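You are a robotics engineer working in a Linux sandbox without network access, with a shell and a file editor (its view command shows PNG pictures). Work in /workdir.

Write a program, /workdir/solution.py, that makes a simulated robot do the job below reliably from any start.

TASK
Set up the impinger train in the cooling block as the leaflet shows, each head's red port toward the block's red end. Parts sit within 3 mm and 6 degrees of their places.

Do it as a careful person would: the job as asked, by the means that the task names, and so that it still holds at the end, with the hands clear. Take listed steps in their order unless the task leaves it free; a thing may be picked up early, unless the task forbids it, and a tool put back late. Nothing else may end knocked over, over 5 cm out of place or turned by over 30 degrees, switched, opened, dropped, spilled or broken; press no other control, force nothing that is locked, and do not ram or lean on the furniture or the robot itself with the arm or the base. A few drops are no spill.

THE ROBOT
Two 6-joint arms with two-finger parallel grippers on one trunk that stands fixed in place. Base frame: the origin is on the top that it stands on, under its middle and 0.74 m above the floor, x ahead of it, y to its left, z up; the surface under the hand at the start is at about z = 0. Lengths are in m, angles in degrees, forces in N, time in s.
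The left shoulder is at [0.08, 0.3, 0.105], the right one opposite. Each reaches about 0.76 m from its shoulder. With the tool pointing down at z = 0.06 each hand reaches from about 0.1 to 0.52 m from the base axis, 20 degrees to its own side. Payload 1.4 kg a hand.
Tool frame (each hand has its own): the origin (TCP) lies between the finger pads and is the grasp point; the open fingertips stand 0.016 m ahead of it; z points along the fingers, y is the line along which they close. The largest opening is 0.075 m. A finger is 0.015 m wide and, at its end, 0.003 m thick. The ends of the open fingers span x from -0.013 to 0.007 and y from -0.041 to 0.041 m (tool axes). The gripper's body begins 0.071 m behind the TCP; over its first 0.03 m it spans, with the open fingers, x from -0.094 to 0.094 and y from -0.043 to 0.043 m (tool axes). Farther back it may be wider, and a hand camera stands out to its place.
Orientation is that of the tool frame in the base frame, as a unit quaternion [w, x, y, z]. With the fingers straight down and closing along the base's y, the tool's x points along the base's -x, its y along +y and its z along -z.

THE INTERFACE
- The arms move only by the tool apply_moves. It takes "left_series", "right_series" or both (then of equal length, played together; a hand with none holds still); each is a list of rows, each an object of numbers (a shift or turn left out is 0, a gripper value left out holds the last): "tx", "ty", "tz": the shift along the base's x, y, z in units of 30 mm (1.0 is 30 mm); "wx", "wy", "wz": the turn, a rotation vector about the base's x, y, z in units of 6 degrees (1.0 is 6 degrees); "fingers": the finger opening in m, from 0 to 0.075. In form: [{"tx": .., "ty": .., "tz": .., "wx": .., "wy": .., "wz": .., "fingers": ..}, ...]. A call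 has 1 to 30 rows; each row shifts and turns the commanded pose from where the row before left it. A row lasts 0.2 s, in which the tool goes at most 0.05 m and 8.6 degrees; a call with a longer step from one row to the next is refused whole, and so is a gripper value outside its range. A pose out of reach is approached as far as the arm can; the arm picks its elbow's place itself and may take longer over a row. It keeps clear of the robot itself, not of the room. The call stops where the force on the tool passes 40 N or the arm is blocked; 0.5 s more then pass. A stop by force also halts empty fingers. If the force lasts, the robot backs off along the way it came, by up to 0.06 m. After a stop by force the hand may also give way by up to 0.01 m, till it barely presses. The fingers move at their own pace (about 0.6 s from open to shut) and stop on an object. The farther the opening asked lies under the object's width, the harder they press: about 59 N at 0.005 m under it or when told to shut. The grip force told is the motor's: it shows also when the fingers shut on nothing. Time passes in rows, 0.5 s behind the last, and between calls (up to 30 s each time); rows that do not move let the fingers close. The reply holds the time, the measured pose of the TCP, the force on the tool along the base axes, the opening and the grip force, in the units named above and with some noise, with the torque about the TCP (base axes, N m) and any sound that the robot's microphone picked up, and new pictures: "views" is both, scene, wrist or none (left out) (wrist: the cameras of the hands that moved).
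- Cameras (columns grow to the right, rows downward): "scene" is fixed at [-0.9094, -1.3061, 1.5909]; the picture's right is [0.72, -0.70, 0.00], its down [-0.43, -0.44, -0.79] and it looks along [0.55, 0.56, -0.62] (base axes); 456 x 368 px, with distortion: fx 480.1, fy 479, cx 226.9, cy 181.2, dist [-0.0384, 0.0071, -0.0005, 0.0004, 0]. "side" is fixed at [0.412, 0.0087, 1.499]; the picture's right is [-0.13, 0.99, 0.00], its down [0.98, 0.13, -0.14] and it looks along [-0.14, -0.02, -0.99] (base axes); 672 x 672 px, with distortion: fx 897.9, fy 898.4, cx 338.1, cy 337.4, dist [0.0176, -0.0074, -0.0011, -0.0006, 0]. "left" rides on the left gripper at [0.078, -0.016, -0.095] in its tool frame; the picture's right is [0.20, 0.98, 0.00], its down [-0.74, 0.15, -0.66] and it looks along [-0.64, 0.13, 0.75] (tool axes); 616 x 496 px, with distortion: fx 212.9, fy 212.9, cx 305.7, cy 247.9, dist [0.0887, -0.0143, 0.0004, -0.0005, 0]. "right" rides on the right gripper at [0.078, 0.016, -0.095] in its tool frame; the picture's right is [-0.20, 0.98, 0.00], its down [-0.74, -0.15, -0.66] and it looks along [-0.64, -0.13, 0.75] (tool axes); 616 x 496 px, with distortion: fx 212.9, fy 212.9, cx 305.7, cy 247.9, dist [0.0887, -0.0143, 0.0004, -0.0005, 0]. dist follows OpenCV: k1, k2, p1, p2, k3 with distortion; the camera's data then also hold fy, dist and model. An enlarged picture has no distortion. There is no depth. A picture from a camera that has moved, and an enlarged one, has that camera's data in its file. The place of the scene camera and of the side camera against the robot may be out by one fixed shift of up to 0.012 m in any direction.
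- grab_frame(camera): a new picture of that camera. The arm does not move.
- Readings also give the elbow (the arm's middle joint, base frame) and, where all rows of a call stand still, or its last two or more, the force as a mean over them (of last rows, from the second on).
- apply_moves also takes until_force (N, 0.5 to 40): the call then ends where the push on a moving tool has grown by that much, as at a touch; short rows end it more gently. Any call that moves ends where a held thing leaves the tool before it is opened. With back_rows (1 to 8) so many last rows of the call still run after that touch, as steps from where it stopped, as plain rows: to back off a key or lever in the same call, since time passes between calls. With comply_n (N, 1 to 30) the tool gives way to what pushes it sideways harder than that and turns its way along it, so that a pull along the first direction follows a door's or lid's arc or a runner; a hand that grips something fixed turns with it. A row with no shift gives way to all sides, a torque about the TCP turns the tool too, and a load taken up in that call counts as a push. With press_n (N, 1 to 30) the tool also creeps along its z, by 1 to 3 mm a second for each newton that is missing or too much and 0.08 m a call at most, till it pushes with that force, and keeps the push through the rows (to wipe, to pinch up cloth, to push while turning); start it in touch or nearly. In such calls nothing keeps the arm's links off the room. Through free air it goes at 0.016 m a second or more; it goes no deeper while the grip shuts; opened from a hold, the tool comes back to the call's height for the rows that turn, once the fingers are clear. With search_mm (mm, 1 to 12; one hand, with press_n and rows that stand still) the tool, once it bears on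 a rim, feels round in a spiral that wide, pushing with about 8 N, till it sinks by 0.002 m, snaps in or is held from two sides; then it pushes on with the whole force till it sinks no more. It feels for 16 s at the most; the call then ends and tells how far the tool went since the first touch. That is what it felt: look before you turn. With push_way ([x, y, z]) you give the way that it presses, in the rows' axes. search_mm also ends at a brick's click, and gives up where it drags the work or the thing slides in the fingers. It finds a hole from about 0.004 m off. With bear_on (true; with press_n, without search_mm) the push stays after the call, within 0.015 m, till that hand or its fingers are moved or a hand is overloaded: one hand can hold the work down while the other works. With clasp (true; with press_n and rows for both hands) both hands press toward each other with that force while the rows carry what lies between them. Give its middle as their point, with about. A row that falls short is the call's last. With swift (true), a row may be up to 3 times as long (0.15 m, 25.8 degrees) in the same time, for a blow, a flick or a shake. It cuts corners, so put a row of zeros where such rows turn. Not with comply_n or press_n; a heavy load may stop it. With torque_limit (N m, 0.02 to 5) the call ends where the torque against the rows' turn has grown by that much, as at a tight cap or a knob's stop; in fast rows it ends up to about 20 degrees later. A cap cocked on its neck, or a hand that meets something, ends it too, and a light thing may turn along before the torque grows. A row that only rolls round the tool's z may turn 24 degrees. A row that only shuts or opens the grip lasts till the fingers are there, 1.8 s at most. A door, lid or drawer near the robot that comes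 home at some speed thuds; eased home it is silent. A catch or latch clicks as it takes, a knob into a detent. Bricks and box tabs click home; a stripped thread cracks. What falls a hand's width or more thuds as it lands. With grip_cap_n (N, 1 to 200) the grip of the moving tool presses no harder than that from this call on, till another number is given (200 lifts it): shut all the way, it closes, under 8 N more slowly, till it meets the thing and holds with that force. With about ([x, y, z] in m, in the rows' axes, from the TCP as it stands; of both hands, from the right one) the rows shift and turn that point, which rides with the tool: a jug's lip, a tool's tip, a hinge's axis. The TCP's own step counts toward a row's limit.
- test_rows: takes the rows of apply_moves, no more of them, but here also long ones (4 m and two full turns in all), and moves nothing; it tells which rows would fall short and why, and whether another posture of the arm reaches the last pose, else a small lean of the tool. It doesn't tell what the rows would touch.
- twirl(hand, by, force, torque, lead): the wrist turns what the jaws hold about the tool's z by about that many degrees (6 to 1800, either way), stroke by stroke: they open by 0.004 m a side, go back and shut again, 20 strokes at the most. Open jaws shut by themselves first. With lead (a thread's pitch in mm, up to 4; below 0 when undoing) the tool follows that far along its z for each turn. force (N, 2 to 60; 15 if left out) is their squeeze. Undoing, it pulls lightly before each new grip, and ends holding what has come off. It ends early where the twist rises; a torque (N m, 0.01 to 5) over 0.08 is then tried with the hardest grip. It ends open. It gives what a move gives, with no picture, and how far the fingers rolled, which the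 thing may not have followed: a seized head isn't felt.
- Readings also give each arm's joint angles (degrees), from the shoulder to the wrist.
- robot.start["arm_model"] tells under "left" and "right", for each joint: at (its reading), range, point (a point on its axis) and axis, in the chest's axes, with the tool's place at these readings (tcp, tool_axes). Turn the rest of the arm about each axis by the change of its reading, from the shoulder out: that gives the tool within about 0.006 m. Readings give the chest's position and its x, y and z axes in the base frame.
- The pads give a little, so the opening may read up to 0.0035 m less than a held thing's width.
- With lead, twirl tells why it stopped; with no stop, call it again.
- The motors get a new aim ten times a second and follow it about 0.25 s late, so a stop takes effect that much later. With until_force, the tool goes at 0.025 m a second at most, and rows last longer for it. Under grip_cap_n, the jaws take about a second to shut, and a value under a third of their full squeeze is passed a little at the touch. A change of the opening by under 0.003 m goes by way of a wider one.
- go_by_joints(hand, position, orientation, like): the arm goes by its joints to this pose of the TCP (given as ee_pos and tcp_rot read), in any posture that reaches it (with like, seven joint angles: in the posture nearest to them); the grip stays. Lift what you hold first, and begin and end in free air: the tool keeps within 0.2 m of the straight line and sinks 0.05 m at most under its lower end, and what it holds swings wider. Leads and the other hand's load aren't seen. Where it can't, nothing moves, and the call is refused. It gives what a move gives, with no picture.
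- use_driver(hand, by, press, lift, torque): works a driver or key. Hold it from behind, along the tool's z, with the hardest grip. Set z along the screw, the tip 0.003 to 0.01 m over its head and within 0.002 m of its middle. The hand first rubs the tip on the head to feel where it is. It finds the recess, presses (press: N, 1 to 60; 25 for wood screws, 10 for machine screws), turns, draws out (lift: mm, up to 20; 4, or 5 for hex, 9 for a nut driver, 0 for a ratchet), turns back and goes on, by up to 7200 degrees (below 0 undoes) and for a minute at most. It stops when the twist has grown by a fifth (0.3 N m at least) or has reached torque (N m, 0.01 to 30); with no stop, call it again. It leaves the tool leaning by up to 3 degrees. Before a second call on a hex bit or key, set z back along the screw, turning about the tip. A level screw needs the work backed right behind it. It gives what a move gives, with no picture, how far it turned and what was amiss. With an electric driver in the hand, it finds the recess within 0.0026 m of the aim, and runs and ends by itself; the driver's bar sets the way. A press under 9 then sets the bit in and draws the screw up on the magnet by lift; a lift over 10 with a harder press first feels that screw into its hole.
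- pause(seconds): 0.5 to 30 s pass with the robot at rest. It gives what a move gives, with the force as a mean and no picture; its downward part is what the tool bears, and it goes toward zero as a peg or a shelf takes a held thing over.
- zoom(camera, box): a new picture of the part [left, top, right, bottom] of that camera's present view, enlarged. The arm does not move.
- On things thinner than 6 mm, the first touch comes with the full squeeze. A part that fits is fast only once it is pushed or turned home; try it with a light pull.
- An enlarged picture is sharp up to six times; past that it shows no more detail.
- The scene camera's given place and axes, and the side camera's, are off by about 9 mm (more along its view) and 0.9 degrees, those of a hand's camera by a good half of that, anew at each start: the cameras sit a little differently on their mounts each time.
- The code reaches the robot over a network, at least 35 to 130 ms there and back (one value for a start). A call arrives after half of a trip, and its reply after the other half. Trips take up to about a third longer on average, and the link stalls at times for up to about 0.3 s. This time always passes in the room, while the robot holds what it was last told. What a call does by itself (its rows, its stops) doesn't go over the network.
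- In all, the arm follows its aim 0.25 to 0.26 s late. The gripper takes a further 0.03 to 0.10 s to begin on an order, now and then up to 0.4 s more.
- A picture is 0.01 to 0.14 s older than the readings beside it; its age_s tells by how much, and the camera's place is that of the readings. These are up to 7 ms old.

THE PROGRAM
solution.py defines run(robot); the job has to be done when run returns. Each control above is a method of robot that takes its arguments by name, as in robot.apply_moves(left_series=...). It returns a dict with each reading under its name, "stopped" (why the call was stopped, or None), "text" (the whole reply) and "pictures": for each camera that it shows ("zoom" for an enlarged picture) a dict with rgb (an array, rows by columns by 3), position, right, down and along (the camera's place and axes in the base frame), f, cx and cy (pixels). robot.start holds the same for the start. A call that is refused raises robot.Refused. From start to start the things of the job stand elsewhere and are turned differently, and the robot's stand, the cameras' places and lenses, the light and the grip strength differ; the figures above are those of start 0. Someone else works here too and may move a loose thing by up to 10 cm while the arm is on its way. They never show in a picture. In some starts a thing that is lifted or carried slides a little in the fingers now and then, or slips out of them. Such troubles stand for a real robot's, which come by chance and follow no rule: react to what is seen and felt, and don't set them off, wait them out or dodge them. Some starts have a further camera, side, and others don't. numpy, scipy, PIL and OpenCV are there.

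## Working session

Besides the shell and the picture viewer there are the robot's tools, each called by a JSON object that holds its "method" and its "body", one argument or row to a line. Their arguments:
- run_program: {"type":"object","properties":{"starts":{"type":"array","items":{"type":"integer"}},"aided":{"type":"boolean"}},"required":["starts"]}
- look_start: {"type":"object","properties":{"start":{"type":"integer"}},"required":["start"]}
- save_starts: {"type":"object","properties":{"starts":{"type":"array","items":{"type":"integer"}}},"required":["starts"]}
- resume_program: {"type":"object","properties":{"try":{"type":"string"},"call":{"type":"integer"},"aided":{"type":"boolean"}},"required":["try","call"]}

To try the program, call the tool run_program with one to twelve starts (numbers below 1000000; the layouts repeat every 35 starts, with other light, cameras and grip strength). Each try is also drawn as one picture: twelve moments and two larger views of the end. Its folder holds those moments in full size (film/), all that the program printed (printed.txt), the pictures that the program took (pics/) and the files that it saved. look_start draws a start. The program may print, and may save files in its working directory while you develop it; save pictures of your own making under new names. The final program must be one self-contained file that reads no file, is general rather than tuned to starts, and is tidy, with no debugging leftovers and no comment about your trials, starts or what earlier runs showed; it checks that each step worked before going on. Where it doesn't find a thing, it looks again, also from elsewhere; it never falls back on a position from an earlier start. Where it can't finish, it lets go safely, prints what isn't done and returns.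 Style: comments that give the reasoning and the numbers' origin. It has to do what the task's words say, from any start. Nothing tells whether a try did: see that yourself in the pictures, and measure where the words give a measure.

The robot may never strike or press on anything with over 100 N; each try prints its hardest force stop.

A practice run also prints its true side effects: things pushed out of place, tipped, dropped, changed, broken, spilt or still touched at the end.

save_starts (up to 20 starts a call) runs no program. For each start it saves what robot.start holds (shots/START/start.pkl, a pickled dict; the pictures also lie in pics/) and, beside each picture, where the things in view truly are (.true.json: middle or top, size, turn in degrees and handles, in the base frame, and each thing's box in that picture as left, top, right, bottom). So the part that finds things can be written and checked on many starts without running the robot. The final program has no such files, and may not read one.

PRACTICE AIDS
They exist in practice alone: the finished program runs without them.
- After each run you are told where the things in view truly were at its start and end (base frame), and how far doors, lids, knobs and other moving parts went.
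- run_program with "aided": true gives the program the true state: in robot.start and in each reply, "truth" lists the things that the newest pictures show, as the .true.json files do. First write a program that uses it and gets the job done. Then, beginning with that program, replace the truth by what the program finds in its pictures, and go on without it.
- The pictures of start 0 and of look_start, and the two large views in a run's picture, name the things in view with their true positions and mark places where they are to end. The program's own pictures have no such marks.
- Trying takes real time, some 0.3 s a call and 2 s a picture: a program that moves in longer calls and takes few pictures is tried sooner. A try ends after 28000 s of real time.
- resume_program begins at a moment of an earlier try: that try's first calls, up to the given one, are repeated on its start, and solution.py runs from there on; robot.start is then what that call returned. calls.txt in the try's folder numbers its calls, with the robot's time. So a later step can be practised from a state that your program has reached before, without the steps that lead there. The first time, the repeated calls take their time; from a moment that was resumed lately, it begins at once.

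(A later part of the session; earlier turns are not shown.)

```bash
cd /workdir; cat src/45_search.py src/50_arm.py
```

```text
# ---------------------------------------------------------------------------
# Searching a picture for a thing
# ---------------------------------------------------------------------------

def white_balance(rgb):
    """Channel gains that make the room's grey things grey and give the bench its usual brightness."""
    pixels = cv2.pyrDown(rgb).reshape(-1, 3).astype(float)
    pixels = pixels[(pixels.max(1) < 245) & (pixels.min(1) > 25)]
    gains = np.ones(3)
    for limit in (0.3, 0.22, 0.15):
        even = pixels * gains
        grey = pixels[np.ptp(even, axis=1) < limit * even.max(1)]
        if len(grey) > 50:
            gains = grey.mean() / grey.mean(0)
    even = pixels * gains
    bench = even[even[:, 0] > 1.4 * even[:, 2], 0]
    return gains * (np.clip(160 / np.median(bench), 0.8, 1.8) if len(bench) > 50 else 1)


def grid(size, step=1):
    return np.stack(np.meshgrid(np.arange(0, size[0], step), np.arange(0, size[1], step)), -1)


def at_height(view, rays, z):
    return view.eye + rays * ((z - view.eye[2]) / np.minimum(rays[..., 2], -0.05))[..., None]


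class Clues:
    """A picture shrunk to two pixels a search step: its colours, its edges' directions, and what known things cover."""
    HEIGHTS = np.array([3, 11, 18, 28, 38, 55, 75, 94, 103, 130]) * MM

    def __init__(self, view, spot, step, known):
        shrink = min(1.0, 2 / (step * view.scale(spot)))
        image = cv2.resize(view.level(0), None, fx=shrink, fy=shrink, interpolation=cv2.INTER_AREA)
        self.view = View(image, view.f * shrink, (view.centre + 0.5) * shrink - 0.5, view.pose)
        self.colours, self.whiteness, self.scale = colour_index(image), image.min(-1), self.view.scale(spot)
        shades = image.astype(np.float32)
        shades = 2 * shades - shades.mean(-1, keepdims=True)
        dx, dy = cv2.Sobel(shades, -1, 1, 0) / 8, cv2.Sobel(shades, -1, 0, 1) / 8
        xx, xy, yy = (dx * dx).mean(-1), (dx * dy).mean(-1), (dy * dy).mean(-1)
        # With doubled angles, an edge counts for a line along it and against one across it.
        self.grain = [cv2.GaussianBlur(part / (xx + yy + 4 ** 2), (0, 0), 0.8) for part in (yy - xx, -2 * xy)]
        # Below this height a pixel's line of sight is behind something known.
        rays = self.view.rays(grid(self.view.size, 2) + 0.5)
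        cover = np.zeros(rays.shape[:2], np.float32)
        for z in self.HEIGHTS:
            still = cover >= cover.max() if z == self.HEIGHTS[0] else still
            still[still] = view.blocked(at_height(view, rays[still], z), known)
            cover[still] = z
        self.cover = np.repeat(np.repeat(cover, 2, 0), 2, 1)[:image.shape[0], :image.shape[1]].copy()
        self.cover[[0, -1]] = self.cover[:, [0, -1]] = 1

    def suits(self, colour):
        return COLOUR_TABLE[colour][self.colours]

    def patches(self, colour, widest):
        """Like suits(); but much in the room is white, so white counts only where it is no wider than that."""
        if colour != WHITE or widest > 0.2:
            return self.suits(colour)
        width = int(widest * self.scale) // 2 * 2 + 3
        return self.suits(colour) * ramp(cv2.morphologyEx(self.whiteness, cv2.MORPH_TOPHAT, np.ones((width, width))), 6.0, 30)

    def lookup(self, local):
        """Flat pixel numbers of points given in the camera's frame."""
        zoom = np.float32(self.view.f) / np.maximum(local[..., 2], 1e-3)
        column, row = (np.clip(local[..., k] * zoom + np.float32(self.view.centre[k] + 0.5), 0,
                               self.view.size[k] - 1).astype(np.int32) for k in (0, 1))
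        return row * int(self.view.size[0]) + column


def guesses(kind, view, spot, span, floors, known, count):
    """The likeliest distinct poses of a thing that rests within a span of the spot, on one of the floors.

    Every pixel of its colour is tried as the place of each of its first two
    dabs, in every resting pose. The other dabs weed these out; edges rank the rest.
    """
    clues = Clues(view, spot, kind.fine, known)
    shape, turn = kind.shape, kind.rests[:, :3, :3]
    eyes = (view.eye - spot) @ turn + shape.middle
    to_camera = np.swapaxes(turn, 1, 2) @ view.pose[:3, :3]

    def laid(points):
        heights = np.einsum("rkj,rj->rk", points, turn[:, 2]) + kind.rests[:, 2, 3:]
        return (points @ to_camera).astype(np.float32), heights.astype(np.float32)

    dabs, colours, _ = shape.painted(eyes)
    all_round = np.flatnonzero(norm(shape.paint[:, 3:6]) == 0)
    dabs, dab_heights = laid(dabs)
    suits = {colour: cv2.dilate(clues.suits(colour), np.ones((3, 3))).ravel() for colour in set(colours[all_round])}
    points, tangents, _, _, facing = shape.contour(eyes, 3)
    chosen = np.argsort(-1.0 * facing - np.arange(facing.shape[1]) * 0.618 % 1, axis=1)[:, :72, None]
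    (points, heights), (tangents, _) = (laid(np.take_along_axis(a, chosen, 1)) for a in (points, tangents))
    cover, (straight, slanted) = clues.cover.ravel(), (part.ravel() for part in clues.grain)

    def ranked(rays, below, anchor, floor):
        ray, rest = np.nonzero(dab_heights[:, anchor] + floor + 3 * MM > below[:, None])
        far = (dab_heights[rest, anchor] + floor - view.eye[2]) / rays[ray, 2]
        origin = (rays @ view.pose[:3, :3])[ray].astype(np.float32) * far[:, None].astype(np.float32) - dabs[rest, anchor]
        score = np.zeros(len(rest), np.float32)
        for k in all_round[all_round != anchor]:
            pixel = clues.lookup(origin + dabs[rest, k])
            unseen = cover[pixel] > dab_heights[rest, k] + floor
            score -= np.where(unseen, 1.2 / len(all_round), 1 - suits[colours[k]][pixel])
            keep = score > -max(0.95, 0.25 * len(all_round))
            origin, rest, score = origin[keep], rest[keep], score[keep]
        for stage, share in ((slice(0, 12), 5), (slice(12, 32), 4), (slice(32, 72), 8)):
            local, along = origin[:, None] + points[rest, stage], tangents[rest, stage]
            pixel = clues.lookup(local)
            du, dv = (along[..., k] * local[..., 2] - along[..., 2] * local[..., k] for k in (0, 1))
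            match = (straight[pixel] * (du * du - dv * dv) + slanted[pixel] * 2 * du * dv) / (du * du + dv * dv + 1e-9)
            score += np.where(cover[pixel] > heights[rest, stage] + floor + 3 * MM, 0.15, match).sum(1)
            keep = np.argsort(-score)[:max(200, len(score) // share)]
            origin, rest, score = origin[keep], rest[keep], score[keep]
        return score, pose(turn[rest], apply(view.pose, origin))

    rays, below = clues.view.rays(grid(clues.view.size, 2)), clues.cover[::2, ::2]
    found = [(np.zeros(0), np.zeros((0, 4, 4)))]
    for floor, anchor in itertools.product(floors, (0, 1)):
        off = at_height(view, rays, floor + np.median(dab_heights[:, anchor])) - spot
        use = clues.patches(colours[anchor], kind.patch_widths[anchor])[::2, ::2] > 0.3
        use &= (norm(off[..., :2]) < span) & (rays[..., 2] < -0.1)
        use &= below < floor + dab_heights[:, anchor].max() + 3 * MM
        batches = 1 + use.sum() * len(turn) // 60000  # keeps the arrays small
        found += [ranked(rays[use][k::batches], below[use][k::batches], anchor, floor) for k in range(min(batches, 25))]
    scores, poses = (np.concatenate(column) for column in zip(*found))
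    poses, best = poses[np.argsort(-scores)], []
    probes = np.c_[[shape.middle, shape.middle + EZ * shape.radius], [1, 1]].T
    while len(poses) and len(best) < count:
        best.append(poses[0])
        moved = np.abs((poses - poses[0]) @ probes).max((1, 2))
        rolled = np.abs(poses[:, :3, 0] @ poses[0, :3, 0]) < (0.75 if len(kind.alike) < 3 else -1)
        poses = poses[(moved > 4 * kind.fine) | rolled]
    return [Body(kind, place) for place in best]


def colour_spots(kind, view, middle, half, known):
    """Places within a box of the bench that show the thing's colour, those that nothing known explains first."""
    clues = Clues(view, middle, 4 * MM, known)
    height = apply(kind.rests[0], kind.shape.paint[0, :3])[2]
    places = at_height(view, clues.view.rays(grid(clues.view.size)), max(height, 20 * MM))
    inside = (np.abs(places - middle)[..., :2] < half).all(-1) & (clues.cover < 0.1)
    explained = cv2.dilate(clues.cover, np.ones((9, 9))) > 0
    weight = (clues.patches(kind.colour, kind.patch_widths[1]) * inside * np.where(explained, 0.1, 1)).astype(np.float32)
    weight = cv2.GaussianBlur(weight, (0, 0), 0.15 * kind.shape.radius * clues.view.scale(middle))
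    spots = []
    while weight.max() > 0.06 and len(spots) < 10:
        best = np.unravel_index(weight.argmax(), weight.shape)
        spots.append((places[best], weight[best] > 0.11))
        weight[norm(places - places[best]) < max(0.9 * kind.shape.radius, 30 * MM)] = 0
    return spots


def colour_match(body, views, others):
    """How well the body's dabs show their colours. Its main colour counts most; the others tell its ends apart."""
    seen = {}
    for view in views:
        eye = apply(inverse(body.pose), view.eye)
        places, colours, keep = body.shape.painted(eye)
        faces = body.shape.paint[:, 3:6]
        keep &= (norm(faces) == 0) | ~body.shape.hides(eye, places + faces * MM, 0)
        places = apply(body.pose, places)
        keep &= view.holds(view.project(places), 4) & ~view.blocked(places, [b for b in others if b is not body])
        around = grid((3, 3)).reshape(-1, 2) - 1
        for (u, v), colour in zip(np.round(view.project(places[keep])).astype(int), colours[keep]):
            shades = view.level(0)[v + around[:, 1], u + around[:, 0]]
            seen.setdefault(colour, []).append(COLOUR_TABLE[colour, colour_index(shades)].max())
    main = np.mean(seen.pop(body.kind.colour, sum(seen.values(), [0.35])))
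    return float(min(1, main / 0.7) * (0.78 + 0.22 * np.mean([np.mean(marks) for marks in seen.values()] or [0.7])))


# ---------------------------------------------------------------------------
# Cameras and arms
# ---------------------------------------------------------------------------

class Trouble(Exception):
    """A step did not work. The job goes on from what can be seen afterwards."""
    blame = 2.5  # added to the cost of the grip that was being tried


class Surprise(Trouble):
    """A thing is not as it was believed to be, which is hardly the fault of the grip."""
    blame = 0.5


class DeadEnd(Trouble):
    """No way on was found."""


def squared_up(rotation):
    u, _, v = np.linalg.svd(rotation)
    return u @ v


def told_pose(picture):
    return pose(squared_up(np.transpose([picture[axis] for axis in ("right", "down", "along")])), picture["position"])


class Camera:
    """A camera that is fixed in the room, or one that rides on an arm."""

    def __init__(self, robot, name, arms):
        self.robot, self.name, self.arms = robot, name, arms
        self.arm = next((arm for arm in arms if arm.side == name), None)
        first = robot.start["pictures"][name]
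        self.lens = np.array([[first["f"], 0, first["cx"]], [0, first.get("fy", first["f"]), first["cy"]], [0, 0, 1]])
        self.distortion = np.array(first.get("dist", np.zeros(5)), float)
        self.blank, self.gains, self.place = first["rgb"], white_balance(first["rgb"]), told_pose(first)

    def outlook(self, q=None):
        """What the camera would see (with its arm at q), without taking a picture."""
        postures = [q if arm is self.arm and q is not None else arm.q for arm in self.arms]
        place = self.place
        if self.arm:
            place = self.arm.chain.tool(postures[self.arms.index(self.arm)]) @ self.arm.mount
        robot = np.concatenate([arm.balls(q, arm.opening) for arm, q in zip(self.arms, postures)])
        # An enlarged picture has no distortion, which costs it up to a tenth of the field.
        return View(self.blank, self.lens[0, 0] * (1 + max(self.distortion[0], 0)), self.lens[:2, 2], place, robot)

    def look(self, points):
        """An enlarged picture that takes in these points, or None if they are out of sight."""
        outlook = self.outlook()
        local = apply(inverse(outlook.pose), points)
        flat = np.clip(local / np.maximum(local[:, 2:], 0.01), -1.5, 1.5) * [1, 1, 0] + EZ
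        pixels = cv2.projectPoints(flat, np.zeros(3), np.zeros(3), self.lens, self.distortion)[0][:, 0]
        low, high = np.clip([pixels.min(0) - 2, pixels.max(0) + 3], 0, outlook.size)
        if (high - low).min() < 8:
            return None
        half = outlook.size / 2 * max(((high - low) / outlook.size).max(), 1 / 6)  # six times is as sharp as it gets
        middle = np.clip((low + high) / 2, half, outlook.size - half)
        box = [int(round(edge)) for edge in np.r_[middle - half, middle + half]]
        picture = self.robot.zoom(camera=self.name, box=box)["pictures"]["zoom"]
        rgb = cv2.transform(picture["rgb"], np.diag(self.gains))
        view = View(rgb, picture["f"], (picture["cx"], picture["cy"]), self.place)
        view.screens, view.camera, view.told = outlook.screens, self, told_pose(picture)
        if self.arm:
            view.pose = self.arm.camera_pose(view.told)
        return view


class Arm:
    """An arm in true coordinates: its readings corrected by each joint's slip and by the shift of its foot."""

    def __init__(self, robot, side):
        self.robot, self.side, self.way = robot, side, 1 if side == "left" else -1
        self.told, self.chain = Chain(side, robot.start), Chain(side, robot.start)
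        right, along = [0.2029 * self.way, 0.9792, 0], [-0.6430, 0.1333 * self.way, 0.7542]
        self.told_mount = pose(squared_up(np.c_[right, np.cross(along, right), along]), [0.0779, -0.0161 * self.way, -0.0949])
        self.palm = np.r_[PALM, CAMERA_CASE[:1] if side == "left" else CAMERA_CASE[1:]]
        self.mount = self.told_mount
        self.load, self.grip, self.width = None, None, 0  # what it holds, the tool's pose on that, and how wide it is there
        self.correct(np.zeros(6), np.zeros(3))
        self.take_in(robot.start)

    def correct(self, slip, shift):
        self.slip, self.chain.foot = slip, self.told.foot + shift
        self.chain.low, self.chain.high = self.told.low + np.maximum(slip, 0), self.told.high + np.minimum(slip, 0)

    def realign(self, base):
        self.chain.base = base
        if self.load:
            self.load.pose = self.tool @ inverse(self.grip)

    def take_in(self, reply):
        w, x, y, z = reply[self.side + "_tcp_rot"]
        self.reading = pose(Rotation.from_quat([x, y, z, w]).as_matrix(), reply[self.side + "_ee_pos"])
        self.opening = reply[self.side + "_width"]

    @property
    def q(self):
        return self.told.solve(self.reading)[0] + self.slip

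    @property
    def tool(self):
        return self.chain.tool(self.q)

    @property
    def parked(self):
        """High up and turned outward, where it hides little of the bench."""
        return np.array([70 * self.way, -10, 85, 78, 0, 0]) * DEG

    def camera_pose(self, told):
        return self.chain.tool(self.told.solve(told @ inverse(self.told_mount))[0] + self.slip) @ self.mount

    def balls(self, q, opening, as_read=False):
        """The arm's bulk: its links from the foot out, its palm, its fingers."""
        links = self.told.links(q - self.slip) if as_read else self.chain.links(q)
        return np.concatenate([placed(links[..., k, :, :], balls) for k, balls in enumerate(LINKS)]
                              + [placed(links[..., 6, :, :], balls) for balls in (self.palm, jaw_balls(opening))], -2)

    def play(self, postures, opening=None):
        """One row to each posture. Rows count from the present reading, so a miss is made up by the next call."""
        tools = [self.reading, *self.told.tool(np.asarray(postures) - self.slip)]
        steps = [gap(a, b) / np.repeat([30 * MM, 6 * DEG], 3) for a, b in zip(tools, tools[1:])]
        rows = [dict(zip(("tx", "ty", "tz", "wx", "wy", "wz"), step.tolist())) for step in steps]
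        if opening is not None:
            rows[0]["fingers"] = float(np.clip(opening, 0, WIDE_OPEN))
        for first in range(0, len(rows), 30):
            try:
                reply = self.robot.apply_moves(**{self.side + "_series": rows[first:first + 30]})
            except self.robot.Refused as refusal:
                raise Trouble(f"the {self.side} arm refused a move: {refusal}") from refusal
            self.take_in(reply)
            self.realign(self.chain.base)
            if reply["stopped"]:
                raise Trouble(f"the {self.side} arm was stopped: {reply['stopped']}")

    def set_jaws(self, opening):
        self.play([self.q], opening)

    def follow(self, route, opening=None):
        """Go through the postures of a route, slowly at its corners: the arm lags and would cut them."""
        postures = []
        for a, b in zip([self.q, *route], route):
            tools = self.chain.tool(np.linspace(a, b, 11))
            steps = np.array([gap(*pair) for pair in zip(tools, tools[1:])])
            rows = 10 * max(norm(steps[:, :3]).max() / (40 * MM), norm(steps[:, 3:]).max() / (7.5 * DEG))
            paces = np.r_[0.3, 0.65, np.ones(max(0, int(np.ceil(rows - 1.9)))), 0.65, 0.3]
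            postures += [a + (b - a) * share for share in np.cumsum(paces) / paces.sum()]
        self.realign(pose())
        self.play(postures, opening)

    def slide(self, *targets, pace=8 * MM):
        """Go straight to a tool pose, or through several."""
        tools = []
        for start, target in zip([self.tool, *targets], targets):
            step = gap(start, target)
            rows = int(np.ceil(max(norm(step[:3]) / pace, norm(step[3:]) / (3 * DEG), 0.1)))
            tools += [nudged(start, step * (k + 1) / rows) for k in range(rows)]
        postures, room = self.chain.solve(np.array(tools))
        if room[-1] < -6 * DEG:
            raise Trouble(f"the {self.side} arm does not reach there")
        self.play(np.clip(postures, self.told.low + self.slip, self.told.high + self.slip))

    def wriggle(self, target, radius, pace):
        """Go to a tool pose in small level circles, a turn in six rows, so that a part finds its way off a chamfer."""
        step = gap(self.tool, target)
        rows = np.arange(1, norm(step[:3]) / pace + 5)
        sway = axis_rot(2, rows * np.pi / 3)[:, 0] * radius * np.minimum(np.minimum(rows, rows[-1] - rows) / 3, 1)[:, None]
        self.slide(*[shifted(nudged(self.tool, step * min(row / (rows[-1] - 3), 1)), by) for row, by in zip(rows, sway)])

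    def settle(self, target, within, tries=4):
        """Slide to a tool pose and make up for what the joints' friction leaves undone."""
        for before in range(tries):
            self.slide(target)
            miss = gap(self.tool, target)
            NOTE("    settle", miss / U6)
            if norm(miss[:3]) < within and norm(miss[3:]) < 1.5 * DEG:
                return
            if norm(miss[:3]) > (8 if before else 13) * MM:  # friction alone leaves up to 9 mm of a long move undone
                raise Trouble(f"something holds the {self.side} hand back")
```

```bash
cd /workdir; cat src/55_room.py; sed -n 1,215p src/60_bench.py
```

```text
# ---------------------------------------------------------------------------
# Keeping clear
# ---------------------------------------------------------------------------

FAR = 25 * MM  # clearances are not told apart beyond this


class Bulk:
    """Balls as an obstacle."""

    def __init__(self, balls):
        self.balls = balls
        self.corners = np.r_[balls[:, :3] - balls[:, 3:], balls[:, :3] + balls[:, 3:]]

    def distance(self, points):
        return (cdist(points, self.balls[:, :3]) - self.balls[:, 3]).min(1)


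def slab(low, high):
    """A box (corners in m) to keep out of."""
    shape = Shape().box(np.add(low, high) / (2 * MM), np.subtract(high, low) / MM).dabs([[0, 0, 0]], ANY)
    return Body(Kind("space", shape, ONE_WAY, []), pose())


def clearance(balls, obstacles):
    """How far each ball is from the nearest obstacle."""
    flat = balls.reshape(-1, 4)
    x, y, z, radius = np.ascontiguousarray(flat.T)
    room = np.full(len(flat), FAR)
    if len(flat):
        reach = radius + FAR
        low, high = np.array([x, y, z]) - reach, np.array([x, y, z]) + reach
        lowest, highest = low.min(1), high.max(1)
        for obstacle in obstacles:
            corners = obstacle.corners
            a, b = corners.min(0), corners.max(0)
            if (highest > a).all() and (lowest < b).all():
                near = np.flatnonzero(((high > a[:, None]) & (low < b[:, None])).all(0))
                if len(near):
                    room[near] = np.minimum(room[near], obstacle.distance(flat[near, :3]) - radius[near])
    return room.reshape(balls.shape[:-1])


class Room:
    """What one arm has to keep clear of: the things, the bench, the other arm and itself."""
    FOOT, ARM = len(LINKS[0]), sum(map(len, LINKS))

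    def __init__(self, arm, obstacles, slack=0.0):
        self.arm, self.obstacles, self.slack = arm, obstacles, slack

    def for_itself(self, q, opening):
        """The hand's clearance from the robot's body as the robot reckons it, by its readings."""
        balls = self.arm.balls(q, opening, as_read=True)
        balls[:, self.ARM:-2 * len(FINGER), 3] += 4 * MM
        hand, column = balls[:, self.ARM::2], balls[:, :self.FOOT + 5]
        apart = norm(hand[:, :, None, :3] - column[:, None, :, :3]) - hand[:, :, None, 3] - column[:, None, :, 3]
        return np.minimum(apart.min((1, 2)) - 3 * MM, clearance(balls[:, self.ARM - 4:], [OWN_SPACE]).min(1))

    def for_arm(self, q, opening):
        """The arm's least clearance from the things and from the bench, for each posture."""
        balls = self.arm.balls(q, opening)[:, self.FOOT + 1:]
        balls[:, :-2 * len(FINGER), 3] += 4 * MM  # only the fingers are known to a millimetre
        return (np.minimum(clearance(balls, self.obstacles).min(1), self.for_itself(q, opening)),
                (balls[..., 2] - balls[..., 3]).min(1))

    def for_load(self, kind, poses):
        balls = placed(poses, kind.shape.balls)
        return np.minimum(clearance(balls, self.obstacles), balls[..., 2] - balls[..., 3]).min(-1)

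    def for_others(self, q, opening):
        """The least clearance of the arm and its load from the obstacles alone."""
        balls = self.arm.balls(q, opening or self.arm.opening)[:, self.FOOT + 1:]
        if self.arm.load:
            balls = np.concatenate([balls, placed(self.arm.chain.tool(q) @ inverse(self.arm.grip), self.arm.load.shape.balls)], 1)
        return clearance(balls, self.obstacles).min(1)

    def on_way(self, q, opening):
        room = np.minimum(*self.for_arm(q, opening))
        if self.arm.load:
            room = np.minimum(room, self.for_load(self.arm.load.kind, self.arm.chain.tool(q) @ inverse(self.arm.grip)))
        return room

    def route(self, goal, opening, rng):
        """Postures that lead from the present one to the goal, or None.

        It is the shortest way through a scatter of postures whose links are
        checked only when they would be used. It keeps 15 mm from everything,
        except that it may open up gradually from a tight start or goal.
        """
        chain, ends = self.arm.chain, np.array([self.arm.q, goal])
        lever = np.array([0.45, 0.45, 0.35, 0.25, 0.18, 0.14])  # m that the hand sweeps for a radian of each joint
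        # What the arm seems to touch at the start is no excuse for coming close to anything else.
        touched = [obstacle for obstacle in self.obstacles if Room(self.arm, [obstacle]).for_others(ends[:1], opening)[0] < 2 * MM]
        gauges = [Room(self.arm, [obstacle for obstacle in self.obstacles if obstacle not in touched]).on_way]
        gauges += [Room(self.arm, [obstacle]).for_others for obstacle in touched]
        tights = [gauge(ends, opening) - 1 * MM for gauge in gauges]

        def free(q):
            result = chain.solve(chain.tool(q))[1] > min(-1 * DEG, chain.solve(chain.tool(ends[0]))[1] - 1 * DEG)
            for gauge, tight in zip(gauges, tights):
                result &= gauge(q, opening) > np.minimum(15 * MM, (tight + 0.15 * cdist(q * lever, ends * lever)).min(1))
            return result

        def passable(a, b):
            return free(np.linspace(a, b, 3 + int(norm((b - a) * lever) / (12 * MM)))[1:-1]).all()

        if passable(*ends):
            return [goal]
        tools = chain.tool(ends)
        # Likely ways off either end: up and back, by the shoulder alone, and toward the parked posture.
        exits = [chain.solve(shifted(tools, EZ * up - tools[:, :3, 2] * back))[0]
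                 for up in (0, 0.03, 0.08) for back in (0, 0.03, 0.08) if up or back]
        exits += [ends - np.eye(6)[1] * lift * DEG + (self.arm.parked - ends) * (np.arange(6) > 0) * share
                  for lift in (5, 12, 25) for share in (0, 0.4, 1)]
        for spread in (0.05, 0.09, 0.14, 0.07):
            between = ends[0] + np.clip(rng.uniform(-0.4, 1.4, (200, 1)), 0, 1) * (ends[1] - ends[0])
            between += rng.normal(size=(200, 6)) * rng.uniform(0.1, 1, (200, 1)) * spread / lever
            between[:, 1] -= rng.uniform(0, 6 * spread, 200)  # leaning the shoulder back lifts the hand
            between = np.clip(np.concatenate([between, *exits]), chain.low + 4 * DEG, chain.high - 4 * DEG)
            nodes = np.r_[ends, between[free(between)]]
            lengths, checked = cdist(nodes * lever, nodes * lever) + 0.04, set()
            for _ in range(150):
                before = dijkstra(lengths, indices=1, return_predecessors=True)[1]
                if before[0] < 0:
                    break
                way = [0]
                while way[-1] != 1:
                    way.append(before[way[-1]])
                for a, b in zip(way, way[1:]):
                    if (a, b) not in checked and not passable(nodes[a], nodes[b]):
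                        lengths[a, b] = lengths[b, a] = np.inf
                        # Links between the neighbours of these two are likely to be barred as well.
                        alike = np.outer(*np.exp(-cdist(nodes[[a, b]] * lever, nodes * lever) / 0.08))
                        lengths += 0.1 * (alike + alike.T)
                        break
                    checked.add((a, b))
                else:
                    return list(nodes[way[1:]])
        return None


# ---------------------------------------------------------------------------
# The bench: what is known to lie where, and how to find out
# ---------------------------------------------------------------------------

SURE = 0.72  # true fits have a merit of 0.8 to 1.2, false ones stay under 0.65


def around(points, margin):
    signs = np.r_[np.eye(3), -np.eye(3)]
    return (np.reshape(points, (-1, 1, 3)) + signs * margin).reshape(-1, 3)


def levelled(place):
    """The pose stood upright on the bench."""
    return pose(axis_rot(2, np.arctan2(place[1, 0], place[0, 0])), place[:3, 3] * [1, 1, 0])


def nearest_alike(body, place):
    """Of the poses in which the body looks the same, the one nearest to a place."""
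    places = body.pose @ (pose(turns(0.5)) if len(body.kind.alike) > 2 else body.kind.alike)
    return places[np.square(places - place).sum((1, 2)).argmin()]


class Bench:
    """The arms, the cameras and the things. Its frame is the base frame with z = 0 exactly under the block."""

    def __init__(self, robot):
        self.rng = np.random.default_rng(0)
        self.arms = [Arm(robot, side) for side in ("left", "right")]
        names = [name for name in ("side", "scene", "left", "right") if name in robot.start["pictures"]]
        self.cameras = [Camera(robot, name, self.arms) for name in names]
        self.things = [Body(MAST, pose())] + [Body(FOOT_PLATE, pose(position=arm.told.foot * [1, 1, 0])) for arm in self.arms]
        # Till the things are found, stay above the tallest of them (a bottle) and near the robot.
        self.unknown = [slab([-1, -2, -1], [2, 2, 0.115]), slab([0.46, -2, -1], [2, 2, 0.3])]
        self.block, self.vantages = None, []
        self.slack = 0.0  # by how much a hand may seem to brush things, where nothing else is left to try

    def camera_of(self, arm):
        return next(camera for camera in self.cameras if camera.arm is arm)

    def others(self, *bodies):
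        return [thing for thing in self.things if thing not in bodies]

    def other_arm(self, arm):
        return self.arms[arm is self.arms[0]]

    def nearest_arms(self, point):
        """The free arms, the one that has the point in the middle of its reach first."""
        return sorted((arm for arm in self.arms if not arm.load), key=lambda arm: abs(norm(point - arm.chain.foot) - 0.3))

    def other_bulk(self, arm, parked):
        """The other arm as an obstacle. Its foot is fixed; the rest may be 25 mm from where it is believed."""
        other = self.other_arm(arm)
        balls = other.balls(other.parked if parked else other.q, other.opening)
        balls[Room.FOOT:, 3] += 25 * MM
        return Bulk(np.r_[balls[:Room.ARM], balls[Room.ARM::3]])

    def room(self, arm, things=None, other_parked=True):
        things = self.others(arm.load) if things is None else things
        return Room(arm, things + self.unknown + [self.other_bulk(arm, other_parked)], self.slack)

    def make_way(self, arm, postures, opening):
        """Moves are planned as if the other arm were parked; park that only if it is in the way of these postures."""
        if Room(arm, [self.other_bulk(arm, False)]).for_others(postures, opening).min() < 20 * MM:
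            self.park(self.other_arm(arm))

    def go(self, arm, route, opening):
        self.make_way(arm, np.concatenate([np.linspace(a, b, 25) for a, b in zip([arm.q, *route], route)]), opening)
        arm.follow(route, opening)

    def park(self, arm):
        if np.abs(arm.q - arm.parked).max() > 3 * DEG:
            route = self.room(arm, other_parked=False).route(arm.parked, arm.opening, self.rng)
            if route is None:
                raise Trouble(f"the {arm.side} arm cannot make way")
            arm.follow(route)

    def travel(self, arm, goal, opening=None):
        """Bring an arm to a posture by a free route, and its empty fingers to an opening."""
        for tries in range(4):
            if not differ(arm.tool, arm.chain.tool(goal), 12 * MM, 3 * DEG) and (tries or opening is None):
                return
            route = self.room(arm).route(goal, opening or arm.opening, self.rng)
            if route is None:
                raise Trouble(f"there is no free way for the {arm.side} arm")
            self.go(arm, route, opening)
        raise Trouble(f"the {arm.side} arm does not get there")

    def take_vantage(self, arm, points, near, far, subjects=(), helping=False):
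        """Move a hand's camera to where it sees the points.

        That is from a side that it has not seen them from or, when it helps
        the other hand at its work, from square to that hand's camera.
        """
        camera, middle, room = self.camera_of(arm), points.mean(0), self.room(arm, other_parked=not helping)
        bearing = np.arctan2(*(middle - arm.chain.foot)[1::-1])
        q = self.rng.uniform([-60, -35, 40, -10, -55, -105], [60, 55, 135, 82, 55, 105], (12000, 6)) * DEG
        q[:, 0] += np.clip(bearing, -1.2, 1.2)
        q[0] = arm.q
        tools = arm.chain.tool(q)
        places = tools @ arm.mount
        local = (points[::1 + len(points) // 12] - places[:, None, :3, 3]) @ places[:, :3, :3]
        across, down = (local[..., k] / np.maximum(local[..., 2], 1e-3) for k in (0, 1))
        sight = places[:, :3, 3] - middle
        # The fingers fill the picture from a fifth of the focal length above its middle downward.
        good = ((np.abs(across) < 1.15) & (down > -0.95) & (down < -0.2)).mean(1)
        good *= (norm(sight) > near) & (norm(sight) < 2 * far) & (unit(sight)[:, 2] > 0.5 - 0.2 * helping) & (tools[:, 2, 3] > 0.05)
        good[good > 0] *= arm.chain.solve(tools[good > 0])[1] > 5 * DEG
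        merit = 4 * good - 0.25 * np.abs(q - arm.q).max(1) - ramp(unit(sight)[:, 2], 0.88, 1) - 4 * ramp(norm(sight), far, 2 * far)
        earlier = [(place, posture) for owner, place, posture, spot in self.vantages
                   if owner is arm and norm(spot - middle) < 0.04]
        if helping:
            other = self.other_arm(arm)
            merit += 1.5 * np.abs(np.cross(unit(sight), unit((self.camera_of(other).outlook().eye - middle) * [1, 1, 0]))[:, 2])
            merit[0] += 0.3
        elif earlier:
            merit += np.min([np.minimum(norm(places[:, :3, 3] - place) / 0.3, 0.7) + np.minimum(norm(q - posture), 1.6) / 2
                             for place, posture in earlier], axis=0)
        best = np.argsort(-merit + 99 * (good <= 0.4))[:min(400, (good > 0.4).sum())]
        if len(best) and helping:  # the other hand still has to move a little
            best = best[Room(arm, [Bulk(other.balls(other.q, other.opening)[::2] + [0, 0, 0, 0.07])]).for_others(q[best], None) > 0]
        best = best[room.on_way(q[best], arm.opening) > 20 * MM][:40 if helping else 20] if len(best) else best
        shown = [1 - camera.outlook(q[k]).blocked(points, self.others(*subjects)).mean() for k in best]
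        for k in best[np.argsort(-merit[best] - 4 * np.array(shown))][:2]:
            route = room.route(q[k], arm.opening, self.rng) if k else []
            if route is not None:
                self.vantages.append((arm, places[k, :3, 3], q[k], middle))
                if route:
                    arm.follow(route) if helping else self.go(arm, route, None)
                return True
        return False

    # -- Calibration ---------------------------------------------------------

    def find_mount(self, arm):
        """Where the hand's camera truly sits, from the outline of its open fingers."""
        view = self.camera_of(arm).look(apply(arm.tool, around(FINGERS.shape.edges[:, :3] * [1, 0.8, 1], 6 * MM)))
        view.pose, view.screens = arm.told_mount, np.zeros((0, 4))
        tries = [Body(FINGERS, pose(position=shift)) for shift in [np.zeros(3), *around(np.zeros(3), 6 * MM)]]
        shares = [support(fit([body], [view], {body: doubt(6, 0.5)}, reach=10 * MM)[0], body)[0] for body in tries]
        NOTE("mount", arm.side, max(shares), gap(pose(), tries[np.argmax(shares)].pose) / U6)
        if max(shares) > 0.7:
            arm.mount = inverse(tries[np.argmax(shares)].pose) @ arm.told_mount
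        return max(shares) > 0.7

    def sight_block(self, camera, spot, span):
        """The block as one camera sees it, with the view; or None."""
        view = camera.look(around(self.block.corners, span - 0.15) if self.block else spot + grid((3, 3)).reshape(-1, 2) @ [EX * 0.3, EY * span] - [0.3, span, 0])
        if view is None:
            return None
        if self.block:
            body = self.block.at(self.block.pose)
            share, amount = support(fit([body], [view], {body: doubt(25, 4)}, reach=15 * MM)[0], body)
            NOTE("block", camera.name, share, amount, SHOW(view, [body], "block"))
            if share > 0.58 and amount > 0.6:
                return body, view
        # A camera that is not yet calibrated puts the bench at a wrong height.
        for floors in ([0], [-25 * MM, -12 * MM, 12 * MM, 25 * MM]):
            for body in [body.at(body.pose @ twin) for body in guesses(BLOCK, view, spot, span, floors, [], 3) for twin in BLOCK.twins]:
                share, amount = support(fit([body], [view], {body: doubt(25, 4)}, reach=12 * MM)[0], body)
                NOTE("block", camera.name, share, amount, SHOW(view, [body], "block"))
                if share > 0.55 and amount > (0.35 if self.block and not camera.arm else 0.6) and colour_match(body, [view], []) > 0.48:
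                    return body, view
        return None

    def calibrate(self):
        """Find the block, then learn from pictures of it how the arms and cameras are truly placed."""
        for arm in self.arms:
            # The wrist is near the end of its range: lean the tool outward as it rises.
            outward = unit((arm.tool[:3, 3] - arm.chain.foot) * [1, 1, 0])
            arm.slide(nudged(arm.tool, np.r_[EZ * 0.06 - outward * 0.03, np.cross(outward, EZ) * 0.2]), pace=20 * MM)
            arm.follow([arm.parked], WIDE_OPEN)
        for camera in self.cameras + self.cameras[-2:] * 3:
            spot = np.array([0.35, 0, 0.04])
            if camera.arm:
                spot[1] = self.rng.uniform(-0.1, 0.3) * camera.arm.way
                self.take_vantage(camera.arm, around(spot, 0.12), 0.3, 0.6)
            seen = self.sight_block(camera, spot, 0.7)
            if seen:
                break
        else:
            raise Trouble("the cooling block is not to be seen")
        self.block = seen[0].at(levelled(seen[0].pose))
        self.things.append(self.block)
        sightings = []
        for arm in self.arms:
            mounted, count = self.find_mount(arm), 0
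            for _ in range(14):
                reach = norm(self.block.middle - arm.chain.foot)
                if count < 6 and self.take_vantage(arm, self.block.corners[1:8:2], 0.2, max(0.36, reach - 0.25), [self.block]):
                    mounted = mounted or self.find_mount(arm)
                    seen = self.sight_block(self.camera_of(arm), self.block.middle, 0.17 if count else 0.2)
                    if seen:
                        sightings.append((arm, seen[1].told, inverse(seen[1].pose) @ seen[0].pose))
                        self.adjust(sightings)
                        count += 1
            if count < 4 or not mounted:
                raise Trouble(f"the {arm.side} arm could not be calibrated")
            self.travel(arm, arm.parked)
        for camera in self.cameras[:-2]:
            seen = self.sight_block(camera, self.block.middle, 0.21)
            if seen:
                body, view = seen
                view.pose = shifted(view.pose, self.block.middle - body.middle)
                fit([self.block], [view], {view: doubt(20, 1.5)}, reach=8 * MM)
                NOTE("fixed", camera.name, gap(camera.place, view.pose) / U6)
                camera.place = view.pose
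            else:
                self.cameras.remove(camera)

    def adjust(self, sightings):
        """Fit the joints' slips, the feet's shifts and the block's place to all sightings of the block."""
        first = self.block.pose
```

```bash
cd /workdir; sed -n 216,430p src/60_bench.py
```

```text
        usual = np.r_[np.repeat([0.7 * DEG, 3 * DEG], 3)]  # the wrist's joints are the soft ones

        def misfits(x):
            self.block.pose = nudged(first, np.r_[x[18:20], 0, 0, 0, x[20]])
            rows = []
            for arm, own in zip(self.arms, (x[:9], x[9:18])):
                arm.correct(own[:6], own[6:])
                # In the middle of its range, the hand is where it is read to within some millimetres.
                q = np.array([0, 25, 75, 80, 0, 0]) * DEG
                rows += [own[:6] / usual, gap(arm.told.tool(q), arm.chain.tool(q + arm.slip))[:3] / (4 * MM)]
            for arm, told, seen in sightings:
                tool = arm.camera_pose(told) @ inverse(arm.mount)
                rows.append(gap(tool, self.block.pose @ inverse(arm.mount @ seen)) / np.repeat([1 * MM, 0.25 * DEG], 3))
            return np.concatenate(rows)

        begin = np.concatenate([np.r_[arm.slip, arm.chain.foot - arm.told.foot] for arm in self.arms] + [np.zeros(3)])
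        left = misfits(least_squares(misfits, begin, x_scale=0.01, loss="soft_l1", f_scale=2, ftol=1e-4, max_nfev=30).x)
        NOTE("adjust", len(sightings), np.sqrt(np.mean(left[18:].reshape(-1, 6) ** 2, 0)), self.block.pose[:3, 3] / MM)

    # -- Measuring and searching ---------------------------------------------

    def shown(self, view, body):
        """The share of a body's outline that a camera has in sight."""
        points = apply(body.pose, body.shape.contour(apply(inverse(body.pose), view.eye), 4)[0])
        return (view.holds(view.project(points)) & ~view.blocked(points, self.others(body))).mean()

    def views_of(self, bodies, count, margin=8 * MM, points=None, skip=()):
        """Enlarged pictures of the bodies from the cameras that see them best as they stand."""
        worth = {}
        for camera in self.cameras:
            outlook = camera.outlook()
            shares = [self.shown(outlook, body) for body in bodies]
            if camera not in skip and shares[0] > 0.3 and min(shares) > 0.15:
                worth[camera] = shares[0] * min(outlook.scale(bodies[0].middle), 700)
        if points is None:
            points = around(np.concatenate([body.corners for body in bodies]), margin)
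        views = [camera.look(points) for camera in sorted(worth, key=worth.get, reverse=True)[:count]]
        return [view for view in views if view]

    def merit(self, body, views, found, others):
        """How sure it is that a loose thing lies as fitted: about 1 if it does, under SURE if not."""
        if any(other.kind is body.kind and norm(other.middle - body.middle) < 0.3 * body.shape.radius
               and other.pose[:3, 2] @ body.pose[:3, 2] > 0.8 for other in others):
            return 0.0
        share, amount = support(found, body)
        balls = placed(body.pose, body.shape.balls)
        solid = [other for other in others if other.kind not in (RACK, BLOCK, *BOTTLES)]
        sunk = (np.minimum(clearance(balls, solid), balls[:, 2] + 5 * MM) < -5 * MM).mean()
        floats = np.minimum(clearance(balls, others), balls[:, 2]).min()
        return (share / body.kind.crisp * (0.3 + 0.7 * colour_match(body, views, others)) * ramp(amount, 0.1, 0.55)
                * ramp(sunk, 0.3, 0.1) * (1 - 0.3 * ramp(floats, 8 * MM, 16 * MM)))

    def best_fit(self, options, views, others, reach, tie=doubt([8, 8, 2], 15), tracked=False):
        """Fit each of some poses of a thing to the views: the best one's merit, and itself.

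        For a thing that is being tracked, and so is known to be about there, only its edges count.
        """
        places, results = [view.pose for view in views], [(0.0, None)]
        for body in options:
            loose = tie if body.kind in PARTS else doubt([20, 20, 1], [0.2, 0.2, 10])
            found, _ = fit([body], views, {view: doubt(3, 0.1) for view in views[1:]} | {body: loose}, others, reach)
            share, amount = support(found, body)
            results.append((share / body.kind.crisp * ramp(amount, 0.04, 0.2) if tracked
                            else self.merit(body, views, found, others), body))
            for view, place in zip(views, places):
                view.pose = place
        return max(results, key=lambda result: result[0])

    def shaken(self, body, view, twin=pose()):
        """A nearby pose to start a fit from. A picture pins down the bulk of a thing best, and its distance least."""
        pivot = pose(position=np.median(body.corners, axis=0))
        step = self.rng.normal(size=6) * np.repeat([3 * MM, 12 * DEG], 3) * self.rng.uniform()
        step[:3] += unit(body.middle - view.eye) * self.rng.uniform(-8, 8) * MM
        return body.at(nudged(pivot, step) @ inverse(pivot) @ body.pose @ twin)

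    def make_out(self, kind, views, spot, others, believed=None):
        """The best pose for a thing near a spot, and its merit. The first view is searched, the rest back it up."""
        sight = np.linspace(at_height(views[0], unit(spot - views[0].eye), 0), spot + 0.12 * unit(views[0].eye - spot), 16)
        floors = [0] + [thing.corners[:, 2].max() - sunk for thing in others for sunk in (0, 10 * MM)
                        if thing.kind in (BLOCK, RACK) and thing.distance(sight).min() < 0.4 * kind.shape.radius]
        options = guesses(kind, views[0], spot, 1.2 * kind.shape.radius + 10 * MM, floors, others, 4)
        if believed:
            options += [believed.at(believed.pose) for _ in range(2)]
            fit(options[-1:], views[:1], {options[-1]: doubt([6, 6, 2], 1)}, others, 10 * MM)
        firsts = [option.at(option.pose) for option in options[:2] + options[-2:]]
        merit, body = self.best_fit(options, views[:1], others, 2.5 * kind.fine)
        if merit < 0.3:
            return merit, body
        for tries in range(5):
            options = [self.shaken(body, views[0], twin) if tries else body.at(body.pose @ twin) for twin in kind.twins]
            options += [self.shaken(start, views[0]) for start in firsts + [body, body] if merit < 0.92]
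            rival = self.best_fit(options, views[:1], others, (3.5 + 1.5 * tries) * MM)
            known = believed and not differ(believed.pose, nearest_alike(body, believed.pose), 15 * MM, 10 * DEG)
            if rival[0] > merit + (0.08 if known else 0):  # a pose that an earlier picture gave too is the likelier
                merit, body = rival
            if merit > 0.88 or not believed:
                break
        for view in views[1:]:  # two cameras disagree by some millimetres
            fit([body], [view], {view: doubt(5, 0.05)}, others, 9 * MM)
        results = [(0.85 * merit, body), self.best_fit([body.at(body.pose)], views, others, 2.5 * MM)]
        if body.pose[2, 2] > np.cos(12 * DEG):  # what stands nearly upright most likely stands upright
            upright = shifted(levelled(body.pose), body.middle - apply(levelled(body.pose), body.shape.middle))
            merit, body = self.best_fit([body.at(upright)], views, others, 3.5 * MM, doubt([8, 8, 2], [0.15, 0.15, 15]))
            results.append((1.1 * merit, body))
        return max(results, key=lambda result: result[0])

    def look_round(self, camera, kind, spot):
        return camera.look(around(spot, 1.3 * kind.shape.radius + 20 * MM))

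    def inspect(self, body, earlier=()):
        """Bring a hand's camera close to a thing and measure it anew. Returns whether it is there."""
        views, doubts = list(earlier), 0
        for arm in self.nearest_arms(body.middle) * 3:
            if doubts < 3 and self.take_vantage(arm, around(body.corners, 8 * MM), 0.15, 0.3, [body]):
                view = self.look_round(self.camera_of(arm), body.kind, body.middle)
                if view:
                    views = [view] + views[:1]
                    merit, seen = self.make_out(body.kind, views, body.middle, self.others(body), body)
                    NOTE("  inspect", arm.side, merit, seen and [SHOW(v, [seen], "+%.2f" % merit, self.others(body)) for v in views])
                    if merit > 0.45:
                        # One picture tells the distance least well, and nothing lies under the bench.
                        sight = unit(view.eye - seen.middle)
                        body.pose = shifted(seen.pose, sight * max(-seen.corners[:, 2].min(), 0) / max(sight[2], 0.7))
                    if merit > SURE:
                        return True
                    doubts += 3 if merit < 0.45 and self.shown(view, body) > 0.7 else 1
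        return False

    def revisit(self, body):
        """Measure a part anew. If it is not there, it counts as missing from now on."""
        if not self.inspect(body):
            self.things.remove(body)

    def confirm(self, fixture):
        """Like inspect(), for the rack and the stand."""
        for arm in self.nearest_arms(fixture.middle) * 2:
            if self.take_vantage(arm, fixture.corners, 0.25, 0.45, [fixture]):
                view = self.camera_of(arm).look(around(fixture.corners, 25 * MM))
                options = [fixture.at(fixture.pose @ pose(position=EX * by * MM)) for by in (0, -15, 15)]
                merit, seen = self.best_fit(options, [view], self.others(fixture), 14 * MM) if view else (0, None)
                NOTE("  confirm", fixture.kind.name, merit, seen and gap(fixture.pose, seen.pose) / U6, seen and SHOW(view, [seen], "%.2f" % merit, self.others(fixture)))
                if merit > SURE:
                    fixture.pose = seen.pose
                    return True
        return False

    def examine(self, kind, camera, spot):
        """Look at a spot for a thing of this kind, and take it in if a close look bears that out."""
        view = self.look_round(camera, kind, spot)
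        if view is None:
            return None
        merit, body = self.make_out(kind, [view], spot, self.things)
        NOTE("examine", kind.name, camera.name, spot / MM, merit, body and SHOW(view, [body], "%.2f" % merit, self.things))
        return (body, view) if merit > 0.5 else None

    def missing(self):
        wanted = [LEAFLET, RACK, STAND] + sorted(PARTS, key=lambda kind: kind is HEAD)
        for thing in self.things:
            if thing.kind in wanted:
                wanted.remove(thing.kind)
        return wanted

    def scan(self, camera, middle, half, thorough):
        """Search a stretch of the bench with one camera for whatever is missing."""
        view = camera.look(middle + (grid((3, 3)).reshape(-1, 2) - 1) * (half + 0.1) @ [EX, EY])
        leads = []
        for kind in dict.fromkeys(self.missing()) if view else ():
            if kind not in PARTS:
                options = [body for body in guesses(kind, view, middle, 0.45, [0], self.things, 30)
                           if body.middle[0] > 0.1 and abs(body.middle[1] - self.block.middle[1]) < 0.5]
                merit, body = self.best_fit(options[:5], [view], self.things, 2 * kind.fine)
                NOTE("fixture", kind.name, camera.name, merit, body and SHOW(view, [body], "%.2f" % merit, self.things))
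                if merit > 0.9 * SURE:
                    leads.append((body, view))
                    self.things.append(body)
                continue
            # A colour is no news on a known thing, except on the black rack and the bluish stand.
            plain = (RACK,) if kind.colour == BLUE else (RACK, STAND)
            for spot, strange in colour_spots(kind, view, middle, half, [t for t in self.things if t.kind not in plain]):
                sight = np.linspace(*at_height(view, np.array([unit(spot - view.eye)] * 2), np.array([0, 0.1])), 20)
                taken = any(thing.distance(sight).min() < 4 * MM for thing in self.things
                            if thing.kind in PARTS and (thing.kind.colour == kind.colour or kind is HEAD))
                if kind in self.missing() and (strange or thorough) and not taken:
                    lead = self.examine(kind, camera, spot)
                    if lead:
                        leads.append(lead)
                        self.things.append(lead[0])
        for body, view in sorted(leads, key=lambda lead: lead[0].middle[1]):
            if not (self.inspect(body, [view]) if body.kind in PARTS else body.kind is LEAFLET or self.confirm(body)):
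                self.things.remove(body)

    def survey(self, rounds):
        """Look for what is missing; after that, only what lies outside this job's stretch of the bench is unknown."""
        for arm in self.arms:
            self.travel(arm, arm.parked)
        self.search(rounds)
        if LEAFLET not in self.missing():
            y = self.block.middle[1]
            ends = np.concatenate([[y - 0.4, y + 0.4]] + [thing.corners[:, 1] for thing in self.things if thing.kind in PARTS])
            low, high = ends.min() - 0.08, ends.max() + 0.08
            self.unknown = [slab([-1, -2, -1], [2, low, 0.06]), slab([-1, high, -1], [2, 2, 0.06]),
                            slab([0.45, -2, -1], [2, low - 0.1, 0.3]), slab([0.45, y + 0.6, -1], [2, 2, 0.3]),
                            slab([0.69, -2, -1], [2, 2, 2])]

    def search(self, rounds):
        """Look all over the bench for what is missing, from ever new places and farther out each time."""
        for turn, camera, stretch in itertools.product(range(rounds), self.cameras, (0, -1, 1)):
            half = np.array([0.3, 0.18]) + 0.02 * turn
            middle = np.array([0.33, self.block.middle[1] + stretch * (2 * half[1] - 0.04), 0])
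            if not self.missing():
                return
            if camera.arm is None or not camera.arm.load and self.take_vantage(camera.arm, around(middle, 0.15)[[0, 1, 3, 4]], 0.3, 0.5):
                self.scan(camera, middle, half, turn % 2)
```

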